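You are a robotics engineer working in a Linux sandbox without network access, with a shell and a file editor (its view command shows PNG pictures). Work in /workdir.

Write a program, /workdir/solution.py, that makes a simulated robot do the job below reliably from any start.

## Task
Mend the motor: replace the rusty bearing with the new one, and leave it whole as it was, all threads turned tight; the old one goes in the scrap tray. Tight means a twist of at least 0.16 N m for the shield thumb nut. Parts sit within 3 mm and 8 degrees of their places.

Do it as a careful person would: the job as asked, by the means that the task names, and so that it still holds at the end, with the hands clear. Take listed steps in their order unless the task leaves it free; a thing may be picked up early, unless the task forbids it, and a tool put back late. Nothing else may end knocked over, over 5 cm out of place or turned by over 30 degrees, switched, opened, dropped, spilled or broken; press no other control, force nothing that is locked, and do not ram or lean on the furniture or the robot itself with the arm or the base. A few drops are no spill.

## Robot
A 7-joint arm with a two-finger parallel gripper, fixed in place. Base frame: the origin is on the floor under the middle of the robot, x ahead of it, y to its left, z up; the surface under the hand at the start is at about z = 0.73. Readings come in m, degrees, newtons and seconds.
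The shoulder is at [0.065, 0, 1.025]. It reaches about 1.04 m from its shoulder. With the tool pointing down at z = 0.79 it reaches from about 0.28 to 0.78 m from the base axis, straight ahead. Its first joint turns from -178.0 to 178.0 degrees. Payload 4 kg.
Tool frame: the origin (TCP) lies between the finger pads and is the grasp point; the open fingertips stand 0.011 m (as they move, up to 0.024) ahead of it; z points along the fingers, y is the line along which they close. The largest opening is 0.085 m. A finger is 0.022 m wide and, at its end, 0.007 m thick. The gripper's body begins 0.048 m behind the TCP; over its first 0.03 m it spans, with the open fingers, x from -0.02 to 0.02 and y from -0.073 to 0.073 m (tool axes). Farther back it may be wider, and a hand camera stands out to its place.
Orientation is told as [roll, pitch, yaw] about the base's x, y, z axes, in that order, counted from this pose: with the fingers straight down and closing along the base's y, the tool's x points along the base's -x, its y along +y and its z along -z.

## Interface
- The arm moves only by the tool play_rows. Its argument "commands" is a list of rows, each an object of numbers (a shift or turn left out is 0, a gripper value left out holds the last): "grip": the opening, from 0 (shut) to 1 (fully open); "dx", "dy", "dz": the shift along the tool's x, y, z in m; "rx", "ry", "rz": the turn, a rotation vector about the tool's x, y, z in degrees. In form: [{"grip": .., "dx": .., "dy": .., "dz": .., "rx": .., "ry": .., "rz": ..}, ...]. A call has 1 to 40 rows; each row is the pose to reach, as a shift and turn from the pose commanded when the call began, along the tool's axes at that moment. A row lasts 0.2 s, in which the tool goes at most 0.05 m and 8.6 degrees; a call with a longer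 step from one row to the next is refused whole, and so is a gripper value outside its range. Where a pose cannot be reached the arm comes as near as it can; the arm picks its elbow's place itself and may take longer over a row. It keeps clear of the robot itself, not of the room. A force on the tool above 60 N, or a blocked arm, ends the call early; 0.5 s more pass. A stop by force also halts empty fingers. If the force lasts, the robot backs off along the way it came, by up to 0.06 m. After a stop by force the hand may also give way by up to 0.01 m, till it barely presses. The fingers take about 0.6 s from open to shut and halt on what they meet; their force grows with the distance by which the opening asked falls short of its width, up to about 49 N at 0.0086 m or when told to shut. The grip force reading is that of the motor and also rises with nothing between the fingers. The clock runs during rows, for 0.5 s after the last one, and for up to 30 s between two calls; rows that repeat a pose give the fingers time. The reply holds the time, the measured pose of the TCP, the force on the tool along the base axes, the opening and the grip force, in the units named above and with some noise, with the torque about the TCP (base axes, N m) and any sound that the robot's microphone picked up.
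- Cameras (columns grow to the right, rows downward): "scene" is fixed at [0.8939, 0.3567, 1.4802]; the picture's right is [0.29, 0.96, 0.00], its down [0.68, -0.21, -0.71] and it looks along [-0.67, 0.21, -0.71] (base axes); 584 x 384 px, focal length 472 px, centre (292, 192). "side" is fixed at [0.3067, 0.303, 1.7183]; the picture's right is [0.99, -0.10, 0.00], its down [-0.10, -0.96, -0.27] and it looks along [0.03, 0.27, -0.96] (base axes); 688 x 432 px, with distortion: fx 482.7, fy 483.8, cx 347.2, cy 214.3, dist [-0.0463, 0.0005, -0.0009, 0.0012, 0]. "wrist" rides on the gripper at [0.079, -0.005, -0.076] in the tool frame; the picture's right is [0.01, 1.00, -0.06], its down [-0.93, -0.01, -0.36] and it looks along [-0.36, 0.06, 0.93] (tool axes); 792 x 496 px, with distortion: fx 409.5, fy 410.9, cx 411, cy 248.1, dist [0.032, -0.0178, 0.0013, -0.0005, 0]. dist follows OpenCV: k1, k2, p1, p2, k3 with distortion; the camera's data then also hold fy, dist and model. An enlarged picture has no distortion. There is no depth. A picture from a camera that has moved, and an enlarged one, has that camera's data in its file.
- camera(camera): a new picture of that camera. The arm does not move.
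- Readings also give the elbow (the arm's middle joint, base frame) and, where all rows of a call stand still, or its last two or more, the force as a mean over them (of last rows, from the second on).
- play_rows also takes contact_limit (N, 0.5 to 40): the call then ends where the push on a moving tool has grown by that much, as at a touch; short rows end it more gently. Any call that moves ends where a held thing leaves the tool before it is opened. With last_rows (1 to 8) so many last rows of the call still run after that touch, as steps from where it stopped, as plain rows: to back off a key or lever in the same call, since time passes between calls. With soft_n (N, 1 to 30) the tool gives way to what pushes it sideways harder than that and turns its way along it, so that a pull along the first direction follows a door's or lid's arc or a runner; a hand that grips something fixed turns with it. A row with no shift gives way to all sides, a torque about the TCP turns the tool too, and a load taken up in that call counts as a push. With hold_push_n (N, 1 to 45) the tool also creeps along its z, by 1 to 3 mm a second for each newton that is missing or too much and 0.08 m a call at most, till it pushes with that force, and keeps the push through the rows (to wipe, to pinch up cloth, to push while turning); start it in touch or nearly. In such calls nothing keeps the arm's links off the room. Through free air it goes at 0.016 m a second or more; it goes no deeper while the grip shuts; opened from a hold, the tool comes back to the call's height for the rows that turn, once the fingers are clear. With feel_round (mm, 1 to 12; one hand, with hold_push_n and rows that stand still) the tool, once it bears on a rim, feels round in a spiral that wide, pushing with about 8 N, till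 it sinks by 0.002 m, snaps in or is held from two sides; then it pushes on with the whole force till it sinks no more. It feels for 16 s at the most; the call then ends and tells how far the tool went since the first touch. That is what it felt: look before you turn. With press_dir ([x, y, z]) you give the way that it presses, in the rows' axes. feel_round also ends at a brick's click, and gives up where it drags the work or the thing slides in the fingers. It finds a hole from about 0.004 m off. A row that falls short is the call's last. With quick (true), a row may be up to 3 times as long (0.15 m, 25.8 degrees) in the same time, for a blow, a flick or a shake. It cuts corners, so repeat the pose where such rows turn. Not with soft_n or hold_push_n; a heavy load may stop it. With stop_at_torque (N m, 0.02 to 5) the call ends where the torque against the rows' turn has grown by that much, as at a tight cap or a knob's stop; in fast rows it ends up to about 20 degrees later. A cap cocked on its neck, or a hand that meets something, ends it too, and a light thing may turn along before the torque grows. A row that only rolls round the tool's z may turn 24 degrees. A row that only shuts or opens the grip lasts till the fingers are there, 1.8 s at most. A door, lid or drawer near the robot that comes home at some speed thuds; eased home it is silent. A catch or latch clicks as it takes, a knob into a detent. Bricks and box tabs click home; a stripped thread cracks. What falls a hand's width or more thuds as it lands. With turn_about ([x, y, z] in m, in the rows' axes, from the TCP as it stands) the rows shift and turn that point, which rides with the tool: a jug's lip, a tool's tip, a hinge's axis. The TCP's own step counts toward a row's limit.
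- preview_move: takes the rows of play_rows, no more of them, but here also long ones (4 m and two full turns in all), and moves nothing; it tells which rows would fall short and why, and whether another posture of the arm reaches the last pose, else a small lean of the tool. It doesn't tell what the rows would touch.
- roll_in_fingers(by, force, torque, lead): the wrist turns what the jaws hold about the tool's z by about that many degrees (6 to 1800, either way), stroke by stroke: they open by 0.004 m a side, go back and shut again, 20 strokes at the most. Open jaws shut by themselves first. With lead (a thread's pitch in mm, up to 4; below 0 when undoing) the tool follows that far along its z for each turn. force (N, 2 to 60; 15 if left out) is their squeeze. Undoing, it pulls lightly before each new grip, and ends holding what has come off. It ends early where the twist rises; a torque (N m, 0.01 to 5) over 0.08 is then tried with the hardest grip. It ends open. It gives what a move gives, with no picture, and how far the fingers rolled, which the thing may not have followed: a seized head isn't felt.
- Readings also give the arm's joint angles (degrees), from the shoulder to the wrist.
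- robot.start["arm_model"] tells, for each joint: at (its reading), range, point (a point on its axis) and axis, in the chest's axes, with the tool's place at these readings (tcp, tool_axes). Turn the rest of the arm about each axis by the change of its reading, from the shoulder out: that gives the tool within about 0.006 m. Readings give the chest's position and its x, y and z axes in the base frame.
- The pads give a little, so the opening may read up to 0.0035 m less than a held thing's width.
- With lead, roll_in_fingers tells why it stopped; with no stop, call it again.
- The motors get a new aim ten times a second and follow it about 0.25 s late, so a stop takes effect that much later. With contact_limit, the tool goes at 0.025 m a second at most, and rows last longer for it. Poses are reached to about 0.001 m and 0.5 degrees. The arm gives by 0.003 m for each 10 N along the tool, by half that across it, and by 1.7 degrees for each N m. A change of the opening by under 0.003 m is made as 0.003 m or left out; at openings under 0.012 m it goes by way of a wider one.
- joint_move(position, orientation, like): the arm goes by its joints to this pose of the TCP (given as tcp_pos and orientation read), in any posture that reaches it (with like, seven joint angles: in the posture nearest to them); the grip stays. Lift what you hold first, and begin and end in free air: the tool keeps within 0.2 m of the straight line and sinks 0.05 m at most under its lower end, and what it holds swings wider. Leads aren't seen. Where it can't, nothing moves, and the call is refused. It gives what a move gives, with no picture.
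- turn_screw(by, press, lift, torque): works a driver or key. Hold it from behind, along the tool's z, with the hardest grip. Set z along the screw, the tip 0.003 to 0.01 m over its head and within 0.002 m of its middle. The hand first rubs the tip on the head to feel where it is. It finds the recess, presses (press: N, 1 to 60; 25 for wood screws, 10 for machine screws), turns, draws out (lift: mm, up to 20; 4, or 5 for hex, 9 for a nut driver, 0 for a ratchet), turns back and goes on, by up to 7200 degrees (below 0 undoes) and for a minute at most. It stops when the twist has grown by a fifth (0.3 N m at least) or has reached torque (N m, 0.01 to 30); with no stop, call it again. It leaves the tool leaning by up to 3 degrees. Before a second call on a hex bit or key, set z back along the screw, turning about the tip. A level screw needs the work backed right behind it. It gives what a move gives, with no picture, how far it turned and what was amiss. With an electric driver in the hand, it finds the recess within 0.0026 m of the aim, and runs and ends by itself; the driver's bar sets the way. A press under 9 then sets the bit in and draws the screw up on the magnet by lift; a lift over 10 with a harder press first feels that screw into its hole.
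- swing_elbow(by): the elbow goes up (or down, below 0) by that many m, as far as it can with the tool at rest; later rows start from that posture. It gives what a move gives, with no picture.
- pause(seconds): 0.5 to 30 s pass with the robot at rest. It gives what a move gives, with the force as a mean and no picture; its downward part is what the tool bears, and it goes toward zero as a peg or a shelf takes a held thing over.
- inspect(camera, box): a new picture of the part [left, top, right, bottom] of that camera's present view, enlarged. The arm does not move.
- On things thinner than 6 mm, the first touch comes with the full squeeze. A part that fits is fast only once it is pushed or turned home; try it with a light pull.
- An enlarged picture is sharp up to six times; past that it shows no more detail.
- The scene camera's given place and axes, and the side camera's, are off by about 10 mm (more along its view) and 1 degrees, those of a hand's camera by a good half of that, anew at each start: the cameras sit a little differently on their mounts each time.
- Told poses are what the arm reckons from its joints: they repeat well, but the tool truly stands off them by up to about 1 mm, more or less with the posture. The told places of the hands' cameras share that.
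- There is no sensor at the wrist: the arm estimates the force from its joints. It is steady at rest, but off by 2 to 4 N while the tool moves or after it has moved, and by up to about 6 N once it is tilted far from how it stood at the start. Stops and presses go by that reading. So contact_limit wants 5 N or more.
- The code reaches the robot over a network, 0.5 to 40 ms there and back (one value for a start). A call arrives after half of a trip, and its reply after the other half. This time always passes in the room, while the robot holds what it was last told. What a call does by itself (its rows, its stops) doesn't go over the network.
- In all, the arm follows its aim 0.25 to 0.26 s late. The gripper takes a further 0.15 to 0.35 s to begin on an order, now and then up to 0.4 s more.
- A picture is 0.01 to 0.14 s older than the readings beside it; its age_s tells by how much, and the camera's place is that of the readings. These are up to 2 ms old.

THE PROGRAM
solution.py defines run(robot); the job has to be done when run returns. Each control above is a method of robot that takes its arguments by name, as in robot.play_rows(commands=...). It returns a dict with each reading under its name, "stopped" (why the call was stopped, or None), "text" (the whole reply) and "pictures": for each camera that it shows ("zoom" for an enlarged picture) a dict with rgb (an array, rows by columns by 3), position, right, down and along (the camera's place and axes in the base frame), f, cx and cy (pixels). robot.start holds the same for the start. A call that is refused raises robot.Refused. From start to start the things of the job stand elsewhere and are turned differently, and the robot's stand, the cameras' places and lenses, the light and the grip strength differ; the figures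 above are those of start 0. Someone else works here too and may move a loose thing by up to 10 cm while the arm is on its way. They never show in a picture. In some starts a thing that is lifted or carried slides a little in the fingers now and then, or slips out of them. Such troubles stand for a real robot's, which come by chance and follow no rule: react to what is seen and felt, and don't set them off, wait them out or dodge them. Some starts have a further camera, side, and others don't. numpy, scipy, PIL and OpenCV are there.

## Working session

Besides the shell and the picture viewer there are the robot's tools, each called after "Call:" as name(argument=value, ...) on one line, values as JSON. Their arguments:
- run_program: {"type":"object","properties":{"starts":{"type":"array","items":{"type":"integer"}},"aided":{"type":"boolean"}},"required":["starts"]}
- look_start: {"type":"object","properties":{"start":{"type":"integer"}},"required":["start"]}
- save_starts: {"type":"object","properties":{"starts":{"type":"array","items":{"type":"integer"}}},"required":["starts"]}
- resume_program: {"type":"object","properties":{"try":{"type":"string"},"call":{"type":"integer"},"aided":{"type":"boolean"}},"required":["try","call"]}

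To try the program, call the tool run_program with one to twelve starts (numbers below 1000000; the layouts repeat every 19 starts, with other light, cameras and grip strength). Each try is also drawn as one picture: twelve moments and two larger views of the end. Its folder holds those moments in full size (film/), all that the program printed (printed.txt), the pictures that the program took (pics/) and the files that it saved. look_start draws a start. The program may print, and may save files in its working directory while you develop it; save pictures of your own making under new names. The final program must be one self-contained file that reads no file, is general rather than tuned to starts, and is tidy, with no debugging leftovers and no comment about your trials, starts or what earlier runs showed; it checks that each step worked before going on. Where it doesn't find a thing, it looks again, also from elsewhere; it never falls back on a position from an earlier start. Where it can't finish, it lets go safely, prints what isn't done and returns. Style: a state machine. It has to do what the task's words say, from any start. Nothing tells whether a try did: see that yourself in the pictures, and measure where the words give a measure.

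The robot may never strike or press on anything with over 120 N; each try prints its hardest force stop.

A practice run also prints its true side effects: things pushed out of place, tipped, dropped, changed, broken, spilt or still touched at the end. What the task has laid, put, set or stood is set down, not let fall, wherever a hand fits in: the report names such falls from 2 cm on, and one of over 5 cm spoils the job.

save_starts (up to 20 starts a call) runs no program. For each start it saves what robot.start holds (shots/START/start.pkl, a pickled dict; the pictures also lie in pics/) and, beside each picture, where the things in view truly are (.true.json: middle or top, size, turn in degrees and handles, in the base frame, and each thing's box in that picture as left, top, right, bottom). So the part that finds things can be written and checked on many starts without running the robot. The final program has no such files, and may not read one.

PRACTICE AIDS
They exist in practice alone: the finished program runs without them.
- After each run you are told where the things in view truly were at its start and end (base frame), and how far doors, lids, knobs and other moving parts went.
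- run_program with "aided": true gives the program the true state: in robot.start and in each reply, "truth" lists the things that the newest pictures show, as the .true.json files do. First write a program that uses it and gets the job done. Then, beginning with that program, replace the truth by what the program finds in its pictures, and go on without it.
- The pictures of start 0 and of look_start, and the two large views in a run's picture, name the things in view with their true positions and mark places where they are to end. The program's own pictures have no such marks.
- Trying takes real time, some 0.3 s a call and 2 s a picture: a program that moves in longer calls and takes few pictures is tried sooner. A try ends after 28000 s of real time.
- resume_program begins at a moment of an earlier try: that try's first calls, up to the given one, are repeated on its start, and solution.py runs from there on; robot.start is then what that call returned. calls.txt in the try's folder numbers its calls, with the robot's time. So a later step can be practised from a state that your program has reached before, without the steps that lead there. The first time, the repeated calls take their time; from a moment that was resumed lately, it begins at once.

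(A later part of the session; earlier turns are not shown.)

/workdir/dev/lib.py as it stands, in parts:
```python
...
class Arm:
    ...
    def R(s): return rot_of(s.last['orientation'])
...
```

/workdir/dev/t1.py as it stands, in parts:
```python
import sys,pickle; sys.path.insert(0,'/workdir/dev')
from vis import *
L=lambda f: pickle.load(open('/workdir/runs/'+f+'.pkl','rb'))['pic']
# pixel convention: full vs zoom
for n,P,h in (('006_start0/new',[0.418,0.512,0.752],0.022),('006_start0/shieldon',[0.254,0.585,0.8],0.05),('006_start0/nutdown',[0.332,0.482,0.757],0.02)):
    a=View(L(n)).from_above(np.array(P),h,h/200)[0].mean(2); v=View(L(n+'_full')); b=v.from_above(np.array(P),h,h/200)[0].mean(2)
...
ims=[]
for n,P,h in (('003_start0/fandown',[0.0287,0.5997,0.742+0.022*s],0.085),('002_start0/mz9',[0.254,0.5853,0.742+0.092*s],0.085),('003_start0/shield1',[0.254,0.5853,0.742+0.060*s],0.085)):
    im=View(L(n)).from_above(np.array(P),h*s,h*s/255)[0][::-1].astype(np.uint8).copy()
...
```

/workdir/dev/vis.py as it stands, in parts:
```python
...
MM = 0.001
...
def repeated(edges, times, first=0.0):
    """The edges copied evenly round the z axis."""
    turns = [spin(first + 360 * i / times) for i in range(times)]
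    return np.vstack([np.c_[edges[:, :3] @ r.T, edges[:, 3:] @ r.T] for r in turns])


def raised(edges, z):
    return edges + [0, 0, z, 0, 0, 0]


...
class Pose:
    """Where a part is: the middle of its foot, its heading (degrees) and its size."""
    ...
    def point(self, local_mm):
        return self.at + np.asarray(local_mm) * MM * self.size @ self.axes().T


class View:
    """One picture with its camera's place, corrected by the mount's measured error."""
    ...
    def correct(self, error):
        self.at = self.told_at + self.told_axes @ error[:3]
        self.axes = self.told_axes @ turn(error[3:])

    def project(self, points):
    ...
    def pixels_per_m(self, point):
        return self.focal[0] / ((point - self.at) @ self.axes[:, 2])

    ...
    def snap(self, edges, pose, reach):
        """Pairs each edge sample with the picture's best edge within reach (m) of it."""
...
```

View /tmp/m.png

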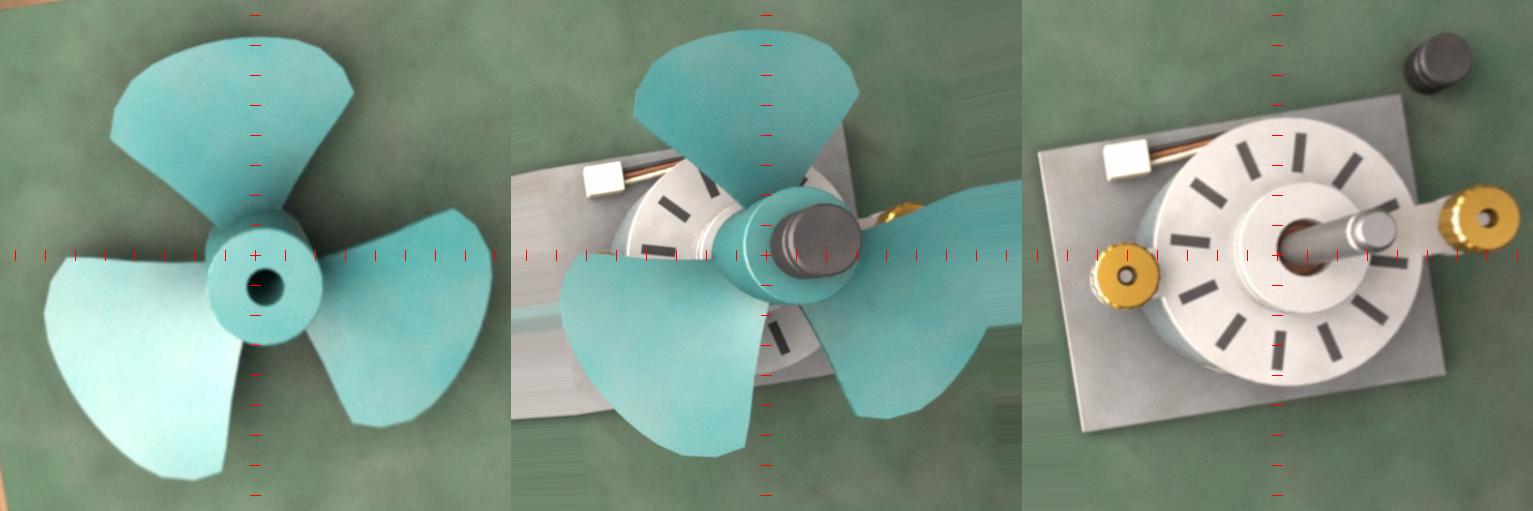

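```bash
cd /workdir; cat > dev/ba.py <<'EOF'
import sys,pickle; sys.path.insert(0,'/workdir/dev')
from vis import *
import vis
L=lambda f: pickle.load(open('/workdir/runs/'+f+'.pkl','rb'))['pic']
def RG(r,z,x=0,a0=0,a1=360,n=48):
    a=np.radians(np.linspace(a0,a1,n,endpoint=False)); c,s=np.cos(a),np.sin(a)
    return np.c_[x+r*c,r*s,z+0*a,-s,c,0*a]
def LN(a,b,n):
    a=np.array(a,float);b=np.array(b,float)
    return np.array([np.r_[a+(b-a)*(i+.5)/n,(b-a)/np.linalg.norm(b-a)] for i in range(n)])
P=dict(e0=0,e1=0,e2=0,e3=0,e4=0,e5=0,Z=742,px=80,py=62,pz=4,capr=10.2,capz=130,hubr=18.7,hubz=114,hole=6.2,
 dr=45.5,dz=60.5,s0=26.5,s1=39.5,sw=2,br=20.8,bz=76,bh=8.5,nr=10,nh=3.1,nz0=78,nz1=77.3,ex=60,er=10.5,ew=9,tr=4.4,tz=124,ro=46,ri=43,rz=56,pr=7,str=1.9,stz=70,eh=3.3,obr=15.5,obz=70.5)
bl=[(20,-38),(42,-38),(66,-40),(73,-33),(77,-24),(79,-12),(79.5,0),(79,12),(77,24),(73,33),(66,40),(42,38),(20,38)]
for i,(r,a) in enumerate(bl): P[f'bx{i}']=r*math.cos(math.radians(a));P[f'by{i}']=r*math.sin(math.radians(a));P[f'bz{i}']=90+a/40*9
for g in 'ABC': P['x'+g]=254;P['y'+g]=585.3;P['a'+g]=9.3
P.update(xD=28.7,yD=599.7,aD=9.3,xE=83.5,yE=451,aE=9.3,fz=70,sz=56.3)
def plate(p):
    c=[(p['px'],p['py']),(-p['px'],p['py']),(-p['px'],-p['py']),(p['px'],-p['py'])]
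    return np.vstack([LN([*c[i],p['pz']],[*c[(i+1)%4],p['pz']],20) for i in range(4)])
def fan(p):
    v=[[p[f'b{k}{i}'] for k in 'xyz'] for i in range(13)]
    return np.vstack([repeated(np.vstack([LN(v[i],v[i+1],4) for i in range(12)]),3,90),RG(p['hubr'],p['hubz'])])
def shield(p):
    z=p['dz'];w=p['sw']
    sl=np.vstack([LN([p['s0']+1,w,z],[p['s1']-1,w,z],3),LN([p['s0']+1,-w,z],[p['s1']-1,-w,z],3),LN([p['s0'],-1,z],[p['s0'],1,z],2),LN([p['s1'],-1,z],[p['s1'],1,z],2)])
    return np.vstack([repeated(sl,12,15),RG(p['dr'],z),RG(p['br'],p['bz']),RG(p['bh'],p['bz'])])
def ears(p): return repeated(np.vstack([RG(p['er'],p['dz'],p['ex'],-110,110,20),LN([46,p['ew'],p['dz']],[54,p['ew'],p['dz']],3),LN([46,-p['ew'],p['dz']],[54,-p['ew'],p['dz']],3),RG(p['eh'],p['dz'],p['ex'],n=16)]),2)
def nuts(p): return np.vstack([RG(p[k],p[z],sg*p['ex'],n=24) for k in ('nr','nh') for sg,z in ((-1,'nz0'),(1,'nz1'))])
tipf=lambda p:RG(p['tr'],p['tz'],n=24)
cap=lambda p:RG(p['capr'],p['capz'])
studs=lambda p:repeated(RG(p['str'],p['stz'],p['ex'],n=12),2)
rim=lambda p:np.vstack([RG(p['ro'],p['rz']),RG(p['ri'],p['rz']),repeated(RG(p['pr'],p['rz'],p['ex'],n=24),2)])
ob=lambda p:RG(p['obr'],p['obz'])
fanD=lambda p:raised(np.vstack([fan(p),RG(p['hole'],p['hubz'])]),-p['fz'])
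shE=lambda p:raised(np.vstack([shield(p),ears(p)]),-p['sz'])
obs=[('002_start0/'+n,'A',[plate,fan,cap]) for n in ('mz99','mz9','mz-60','sidez','m9')]+[('003_start0/cap0','A',[plate,fan,cap]),('003_start0/fan0','B',[fan,tipf])]
obs+=[('003_start0/'+n,'B',[plate,shield,nuts,tipf]) for n in ('shield0','shield1','shield2')]+[('004_start0/nutopen','B',[plate,shield,tipf])]
obs+=[('006_start0/shieldon','C',[plate,shield,ears,studs,tipf]),('006_start0/old','C',[plate,rim,studs,tipf,ob]),('006_start0/oldz','C',[plate,rim,tipf,ob]),('006_start0/oldside','C',[rim,ob]),('006_start0/bare','C',[plate,rim,studs,tipf]),('005_start0/stud','C',[shield,ears,studs]),('003_start0/fandown','D',[fanD]),('011_start0/fandown','D',[fanD]),('006_start0/shielddown','E',[shE])]
V=[View(L(o[0])) for o in obs]
def pose(p,g): return Pose(np.array([p['x'+g],p['y'+g],p['Z']])*MM,p['a'+g],0.9625)
err=lambda p:np.array([p[f'e{i}'] for i in range(6)])*[MM,MM,MM,.001,.001,.001]
P0=dict(P)
def model(p,fs,cache):
    for f in fs:
        if f not in cache: cache[f]=f(p)
    return np.vstack([cache[f] for f in fs])
geo=[k for k in P if k[0]=='e' and k[1].isdigit() or k[-1] in 'ABCDEZ']
for it,reach in enumerate((6,5,4,3,3,2,1.5,1,1,.7,.5)):
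    keys=[k for k in geo if k!='Z' and (it>1 or k[0]=='e')] if it<3 else [k for k in P if k not in('Z',)]
    M=[]
    for v,(n,g,fs) in zip(V,obs):
        v.correct(err(P)); E=model(P,fs,{}); pts,px,nm=v.snap(E,pose(P,g),reach*MM)
        idx=[np.abs(E[:,:3]-q).sum(1).argmin() for q in pts]; M.append((idx,px,nm,v.pixels_per_m(pose(P,g).point([0,0,70]))*MM))
    def res(x):
        p={**P,**dict(zip(keys,x))};c={};out=[]
        for v,(n,g,fs),(idx,px,nm,k) in zip(V,obs,M):
            v.correct(err(p)); out.append(((v.project(pose(p,g).point(model(p,fs,c)[idx,:3]))-px)*nm).sum(1)/k)
        out.append([(p[k]-P0[k])*(10 if k in('capz','tz','bz','hubz') else 0.03) for k in keys])
        return np.concatenate(out)
    r=least_squares(res,[P[k] for k in keys],loss='cauchy',f_scale=reach/4,max_nfev=6); P.update(zip(keys,r.x))
    print(reach,np.median(np.abs(r.fun)).round(3),end='; ')
print({k:round(float(v),2) for k,v in P.items() if not(k[0]=='b' and k[-1].isdigit())})
print([tuple(round(float(P[f'b{k}{i}']),1) for k in 'xyz') for i in range(13)])
ims=[]
for v,(n,g,fs) in zip(V,obs):
    if n.split('/')[1] not in('mz9','sidez','shield2','old','stud','shielddown'): continue
    v.correct(err(P)); im=v.rgb.astype(np.uint8).copy()
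    for u in v.project(pose(P,g).point(model(P,fs,{})[:,:3])): cv2.circle(im,tuple(np.clip(u*16,-1e5,1e5).astype(int)),24,(255,0,0),-1,cv2.LINE_AA,4)
    ims.append(cv2.resize(im,(560,350),interpolation=cv2.INTER_AREA))
cv2.imwrite('/tmp/m.png',np.vstack([np.hstack(ims[:3]),np.hstack(ims[3:])])[:,:,::-1])
pickle.dump(P,open('/workdir/dev/ba.pkl','wb'))
EOF
time python3 dev/ba.py
```

```text
6 0.851; 5 0.707; 4 0.622; 3 0.302; 3 0.158; 2 0.122; 1.5 0.105; 1 0.102; 1 0.101; 0.7 0.096; 0.5 0.092; {'e0': -0.84, 'e1': -2.8, 'e2': -14.95, 'e3': -0.22, 'e4': 2.79, 'e5': -0.41, 'Z': 742.0, 'px': 79.92, 'py': 61.74, 'pz': 5.04, 'capr': 10.16, 'capz': 130.01, 'hubr': 18.88, 'hubz': 113.17, 'hole': 5.95, 'dr': 47.18, 'dz': 61.13, 's0': 28.02, 's1': 41.84, 'sw': 1.91, 'br': 21.44, 'bz': 76.0, 'bh': 9.5, 'nr': 9.97, 'nh': 3.17, 'nz0': 78.34, 'nz1': 77.75, 'ex': 59.85, 'er': 10.33, 'ew': 9.02, 'tr': 4.5, 'tz': 124.0, 'ro': 47.01, 'ri': 43.22, 'rz': 55.79, 'pr': 6.12, 'str': 2.09, 'stz': 75.08, 'eh': 3.18, 'obr': 15.68, 'obz': 70.08, 'xA': 254.44, 'yA': 585.42, 'aA': 9.13, 'xB': 254.49, 'yB': 585.47, 'aB': 9.13, 'xC': 254.66, 'yC': 585.52, 'aC': 9.12, 'xD': 28.84, 'yD': 599.99, 'aD': 9.16, 'xE': 84.19, 'yE': 451.49, 'aE': 8.57, 'fz': 69.68, 'sz': 55.95}
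[(16.6, -11.2, 83.2), (31.0, -22.9, 83.3), (52.9, -43.9, 83.1), (62.7, -40.9, 85.1), (72.1, -33.1, 86.6), (78.0, -20.0, 88.8), (80.4, -0.1, 91.8), (78.1, 19.3, 94.5), (72.3, 33.0, 96.6), (62.9, 41.0, 98.4), (53.0, 44.0, 99.9), (31.5, 23.6, 99.9), (16.5, 11.3, 99.8)]
real	0m30.231s
user	0m35.977s
sys	0m0.488s
```

View /tmp/m.png

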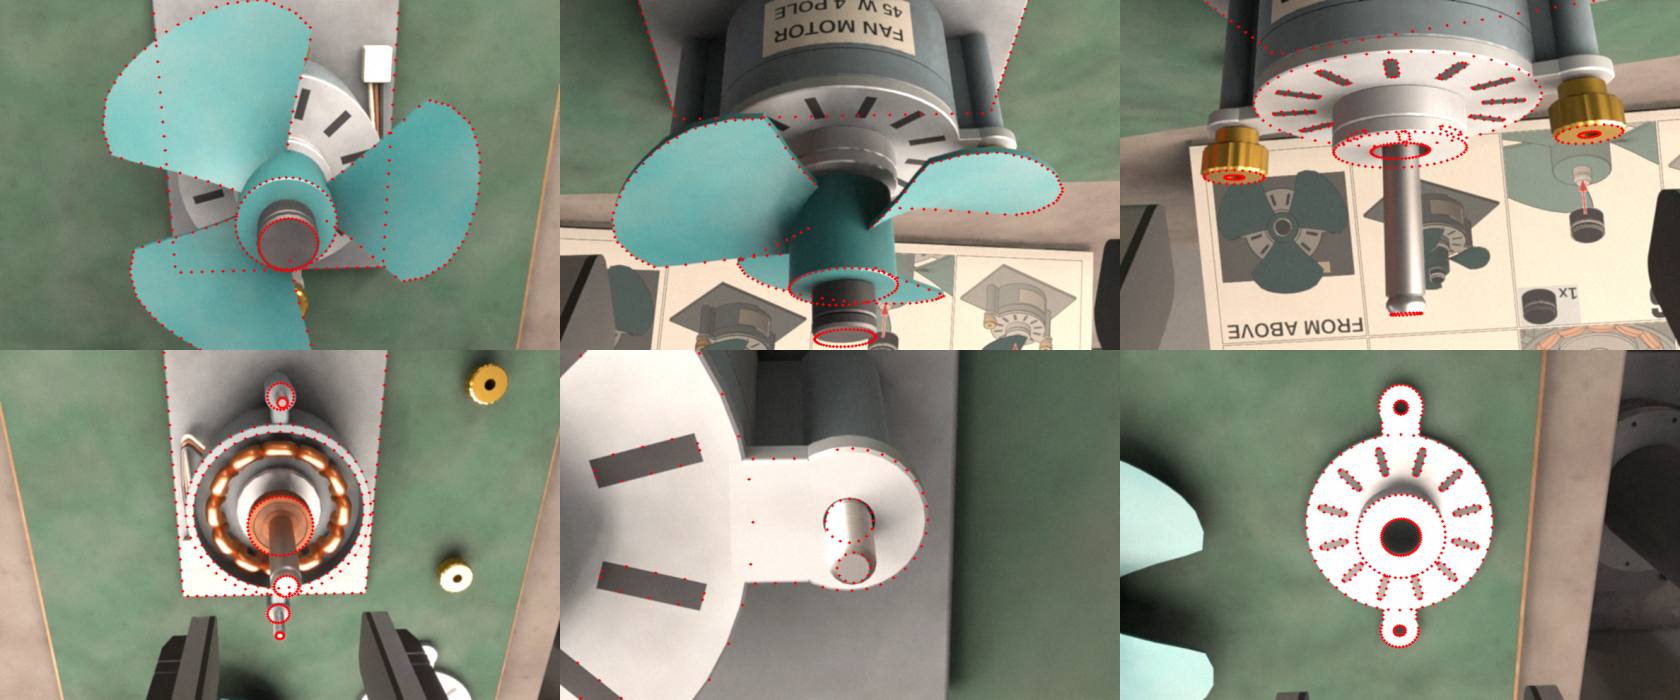

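Call:
save_starts(starts=[19,20,21,22,23,24,25,26,27,28,29,30,31,32,33,34,35,36,37,39])

```text
shots/19: start.pkl, pics/000_scene.true.json, pics/000_wrist.true.json, pics/000_side.true.json
shots/20: start.pkl, pics/000_scene.true.json, pics/000_wrist.true.json, pics/000_side.true.json
shots/21: start.pkl, pics/000_scene.true.json, pics/000_wrist.true.json, pics/000_side.true.json
shots/22: start.pkl, pics/000_scene.true.json, pics/000_wrist.true.json, pics/000_side.true.json
shots/23: start.pkl, pics/000_scene.true.json, pics/000_wrist.true.json, pics/000_side.true.json
shots/24: start.pkl, pics/000_scene.true.json, pics/000_wrist.true.json, pics/000_side.true.json
shots/25: start.pkl, pics/000_scene.true.json, pics/000_wrist.true.json, pics/000_side.true.json
shots/26: start.pkl, pics/000_scene.true.json, pics/000_wrist.true.json, pics/000_side.true.json
shots/27: start.pkl, pics/000_scene.true.json, pics/000_wrist.true.json, pics/000_side.true.json
shots/28: start.pkl, pics/000_scene.true.json, pics/000_wrist.true.json, pics/000_side.true.json
shots/29: start.pkl, pics/000_scene.true.json, pics/000_wrist.true.json, pics/000_side.true.json
shots/30: start.pkl, pics/000_scene.true.json, pics/000_wrist.true.json, pics/000_side.true.json
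shots/31: start.pkl, pics/000_scene.true.json, pics/000_wrist.true.json, pics/000_side.true.json
shots/32: start.pkl, pics/000_scene.true.json, pics/000_wrist.true.json, pics/000_side.true.json
shots/33: start.pkl, pics/000_scene.true.json, pics/000_wrist.true.json, pics/000_side.true.json
shots/34: start.pkl, pics/000_scene.true.json, pics/000_wrist.true.json, pics/000_side.true.json
shots/35: start.pkl, pics/000_scene.true.json, pics/000_wrist.true.json, pics/000_side.true.json
shots/36: start.pkl, pics/000_scene.true.json, pics/000_wrist.true.json, pics/000_side.true.json
shots/37: start.pkl, pics/000_scene.true.json, pics/000_wrist.true.json, pics/000_side.true.json
shots/39: start.pkl, pics/000_scene.true.json, pics/000_wrist.true.json, pics/000_side.true.json
```

```bash
cd /workdir; cat > dev/truth.py <<'EOF'
import json,glob,pickle,numpy as np,os
def truth(s):
    T={}
    for f in glob.glob(f'/workdir/shots/{s}/pics/*.true.json'):
        for t in json.load(open(f))['things']: T[t['name']]=t
    return T
STARTS=sorted(int(x) for x in os.listdir('/workdir/shots'))
if __name__=='__main__':
  for s in STARTS:
    if s<19: continue
    T=truth(s); m=T['motor end shield']; a=np.radians(m['yaw']); R=np.array([[np.cos(a),np.sin(a)],[-np.sin(a),np.cos(a)]])
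    loc=lambda p:(R@(np.array(p[:2])-m['centre'][:2])*1000).round().astype(int).tolist()
    b=T.get('new bearing'); t=T['motor scrap']; rr=lambda p:round(np.hypot(p[0]-.06,p[1]),3)
    print(s,m['yaw'],T['motor fan']['yaw'],m['size'][0],rr(m['centre']),'brg',b and (loc(b['centre']),b['tilt'],round(b['centre'][2]-t['top'][2],3)),'tray',loc(t['top']),rr(t['top']),len(glob.glob(f'shots/{s}/pics/*.png')))
EOF
python3 dev/truth.py
```

```text
19 9.0 9.0 0.136 0.616 brg ([151, -98], 0, 0.001) tray [267, -97] 0.711 3
20 15.0 15.0 0.144 0.636 brg ([108, -184], 0, -0.01) tray [270, -93] 0.689 3
21 -8.0 -8.0 0.143 0.61 brg ([148, -99], 0, 0.001) tray [265, -100] 0.72 3
22 -3.0 -3.0 0.145 0.55 brg ([159, -96], 0, 0.001) tray [284, -88] 0.69 3
23 -3.0 -3.0 0.144 0.497 brg ([157, -98], 0, 0.001) tray [287, -92] 0.618 3
24 12.0 12.0 0.139 0.566 brg ([157, -97], 0, 0.001) tray [293, -103] 0.668 3
25 5.0 5.0 0.143 0.668 brg ([156, -99], 0, 0.0) tray [289, -96] 0.796 3
26 5.0 5.0 0.137 0.576 brg ([157, -95], 0, 0.001) tray [277, -109] 0.716 3
27 13.0 13.0 0.134 0.566 brg ([150, -94], 0, 0.001) tray [267, -93] 0.694 3
28 4.0 4.0 0.151 0.651 brg ([157, -93], 0, 0.002) tray [291, -86] 0.723 3
29 -105.0 -105.0 0.135 0.557 brg ([148, -95], 0, 0.001) tray [263, -94] 0.729 3
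30 10.0 10.0 0.14 0.603 brg ([148, -97], 0, 0.001) tray [264, -96] 0.732 3
31 7.0 7.0 0.143 0.609 brg ([159, -100], 0, 0.001) tray [294, -104] 0.715 3
32 -15.0 -15.0 0.15 0.567 brg ([156, -98], 0, 0.001) tray [277, -98] 0.665 3
33 10.0 10.0 0.131 0.626 brg ([158, -94], 0, 0.0) tray [277, -105] 0.681 3
34 3.0 3.0 0.136 0.564 brg ([152, -94], 0, 0.001) tray [270, -93] 0.701 3
35 -4.0 -4.0 0.143 0.52 brg ([156, -93], 0, 0.002) tray [278, -94] 0.625 3
36 4.0 4.0 0.145 0.55 brg ([154, -98], 0, 0.001) tray [273, -97] 0.681 3
37 -97.0 -97.0 0.131 0.494 brg ([156, -94], 0, 0.001) tray [277, -94] 0.657 3
39 15.0 15.0 0.144 0.636 brg ([108, -184], 0, -0.01) tray [270, -93] 0.689 3
```

```bash
cd /workdir && cat dev/vis.py && ls dev runs shots
```

```text
import math
from dataclasses import dataclass, replace

import cv2
import numpy as np
from scipy.optimize import least_squares
from scipy.spatial.transform import Rotation

MM = 0.001


def spin(degrees):
    """Rotation matrix about z."""
    return Rotation.from_euler("z", degrees, degrees=True).as_matrix()


def turn(vector):
    """Rotation matrix of a rotation vector in radians."""
    return Rotation.from_rotvec(vector).as_matrix()


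def ring(radius, z, x=0.0, start=0.0, end=360.0):
    """Edge samples (point and tangent, in mm) along a level circle or arc."""
    count = int(np.clip(radius * 4, 24, 72) * (end - start) / 360)
    a = np.radians(np.linspace(start, end, count, endpoint=False))
    c, s = np.cos(a), np.sin(a)
    return np.c_[x + radius * c, radius * s, z + 0 * a, -s, c, 0 * a]


def chain(corners, gap=4.0):
    """Edge samples along straight lines through the corners (mm)."""
    samples = []
    for a, b in zip(np.array(corners[:-1], float), np.array(corners[1:], float)):
        length = np.linalg.norm(b - a)
        count = max(1, round(length / gap))
        samples += [np.r_[a + (b - a) * (i + 0.5) / count, (b - a) / length] for i in range(count)]
    return np.array(samples)


def repeated(edges, times, first=0.0):
    """The edges copied evenly round the z axis."""
    turns = [spin(first + 360 * i / times) for i in range(times)]
    return np.vstack([np.c_[edges[:, :3] @ r.T, edges[:, 3:] @ r.T] for r in turns])


def raised(edges, z):
    return edges + [0, 0, z, 0, 0, 0]


@dataclass
class Pose:
    """Where a part is: the middle of its foot, its heading (degrees) and its size."""
    at: np.ndarray
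    yaw: float = 0.0
    size: float = 1.0
    tilt: tuple = (0.0, 0.0)
    support: float = 0.0

    def axes(self):
        return turn([*self.tilt, 0]) @ spin(self.yaw)

    def point(self, local_mm):
        return self.at + np.asarray(local_mm) * MM * self.size @ self.axes().T


class View:
    """One picture with its camera's place, corrected by the mount's measured error."""

    def __init__(self, picture, error=np.zeros(6)):
        self.rgb = np.asarray(picture["rgb"], np.float32)
        self.focal = np.array([picture["f"], picture.get("fy", picture["f"])])
        self.centre = np.array([picture["cx"], picture["cy"]]) - 0.5
        self.dist = picture.get("dist", np.zeros(5))
        self.told_at = np.array(picture["position"], float)
        told = np.array([picture[k] for k in ("right", "down", "along")], float).T
        self.told_axes = Rotation.from_matrix(told).as_matrix()
        self.correct(error)
        soft = cv2.GaussianBlur(self.rgb, (0, 0), 1.0)
        self.slopes = [cv2.Sobel(soft, cv2.CV_32F, *d, scale=0.125) for d in ((1, 0), (0, 1))]

    def correct(self, error):
        self.at = self.told_at + self.told_axes @ error[:3]
        self.axes = self.told_axes @ turn(error[3:])

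    def project(self, points):
        local = (points - self.at) @ self.axes
        depth = np.maximum(local[..., 2], 1e-3)
        x, y = local[..., 0] / depth, local[..., 1] / depth
        k1, k2, p1, p2, k3 = self.dist
        r2 = np.minimum(x * x + y * y, 2.5)
        gain = 1 + r2 * (k1 + r2 * (k2 + r2 * k3))
        bent = np.stack([x * gain + 2 * p1 * x * y + p2 * (r2 + 2 * x * x),
                         y * gain + p1 * (r2 + 2 * y * y) + 2 * p2 * x * y], -1)
        return bent * self.focal + self.centre

    def pixels_per_m(self, point):
        return self.focal[0] / ((point - self.at) @ self.axes[:, 2])

    def inside(self, pixels, margin=2):
        size = np.array(self.rgb.shape[1::-1])
        return np.all((pixels > margin) & (pixels < size - 1 - margin), -1)

    def colours(self, points):
        return sample(self.rgb, self.project(points))

    def from_above(self, middle, half, cell):
        """The picture laid onto the level plane through middle: colours, validity, places."""
        steps = np.arange(-round(half / cell), round(half / cell) + 1) * cell
        x, y = np.meshgrid(steps, steps)
        places = np.stack([x, y, 0 * x], -1) + middle
        pixels = self.project(places)
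        blur = max(0.5, 0.4 * cell * self.pixels_per_m(middle))
        return sample(cv2.GaussianBlur(self.rgb, (0, 0), blur), pixels), self.inside(pixels), places

    def outline(self, edges, pose):
        """Pixels and unit normals of a part's edge samples."""
        pixels = self.project(pose.point(edges[:, :3]))
        along = self.project(pose.point(edges[:, :3] + 0.1 * edges[:, 3:])) - pixels
        along /= np.linalg.norm(along, axis=1, keepdims=True) + 1e-12
        return pixels, np.c_[-along[:, 1], along[:, 0]]

    def strength(self, pixels, normals):
        """Contrast of edges that run square to the normals, at pixels of shape (n, m, 2)."""
        gx, gy = (sample(g, pixels) for g in self.slopes)
        nx, ny = normals[:, None, :1], normals[:, None, 1:]
        across = ((gx * nx + gy * ny) ** 2).sum(-1)
        along = ((gy * nx - gx * ny) ** 2).sum(-1)
        return np.sqrt(across) * (across > 6 * along) * self.inside(pixels)

    def snap(self, edges, pose, reach):
        """Pairs each edge sample with the picture's best edge within reach (m) of it."""
        pixels, normals = self.outline(edges, pose)
        span = max(2.5, reach * self.pixels_per_m(pose.point(edges[:, :3].mean(0))))
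        shifts = np.linspace(-span, span, 2 * math.ceil(span * 1.5) + 1)
        profile = self.strength(pixels[:, None] + shifts[None, :, None] * normals[:, None], normals)
        left, mid, right = profile[:, :-2], profile[:, 1:-1], profile[:, 2:]
        peaks = mid * ((mid >= left) & (mid > right) & (left > 0) & (right > 0) & (mid > 2.5))
        best = (np.sqrt(peaks) * np.exp(-(shifts[1:-1] / span) ** 2)).argmax(1)
        rows = np.arange(len(best))
        a, b, c = left[rows, best], mid[rows, best], right[rows, best]
        shift = shifts[best + 1] + (shifts[1] - shifts[0]) * (a - c) / (2 * (a - 2 * b + c) - 1e-9)
        found = peaks[rows, best] > 0
        return edges[found, :3], (pixels + shift[:, None] * normals)[found], normals[found]


def sample(image, pixels):
    grid = np.clip(pixels, -1e4, 1e4).astype(np.float32)
    flat = grid.ndim == 2
    out = cv2.remap(image, grid[None] if flat else grid, None, cv2.INTER_LINEAR,
                    borderMode=cv2.BORDER_REPLICATE)
    return out[0] if flat else out
dev:
ba.pkl
ba.py
exp7.py
lib.py
mont.py
t1.py
truth.py
vis.py

runs:
002_start0
003_start0
004_start0
005_start0
006_start0
007_start0
008_start0
009_start0
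010_start0
011_start0

shots:
0
1
10
11
12
13
14
15
16
17
18
19
2
20
21
22
23
24
25
26
27
28
29
3
30
31
32
33
34
35
36
37
39
4
5
6
7
8
9
```

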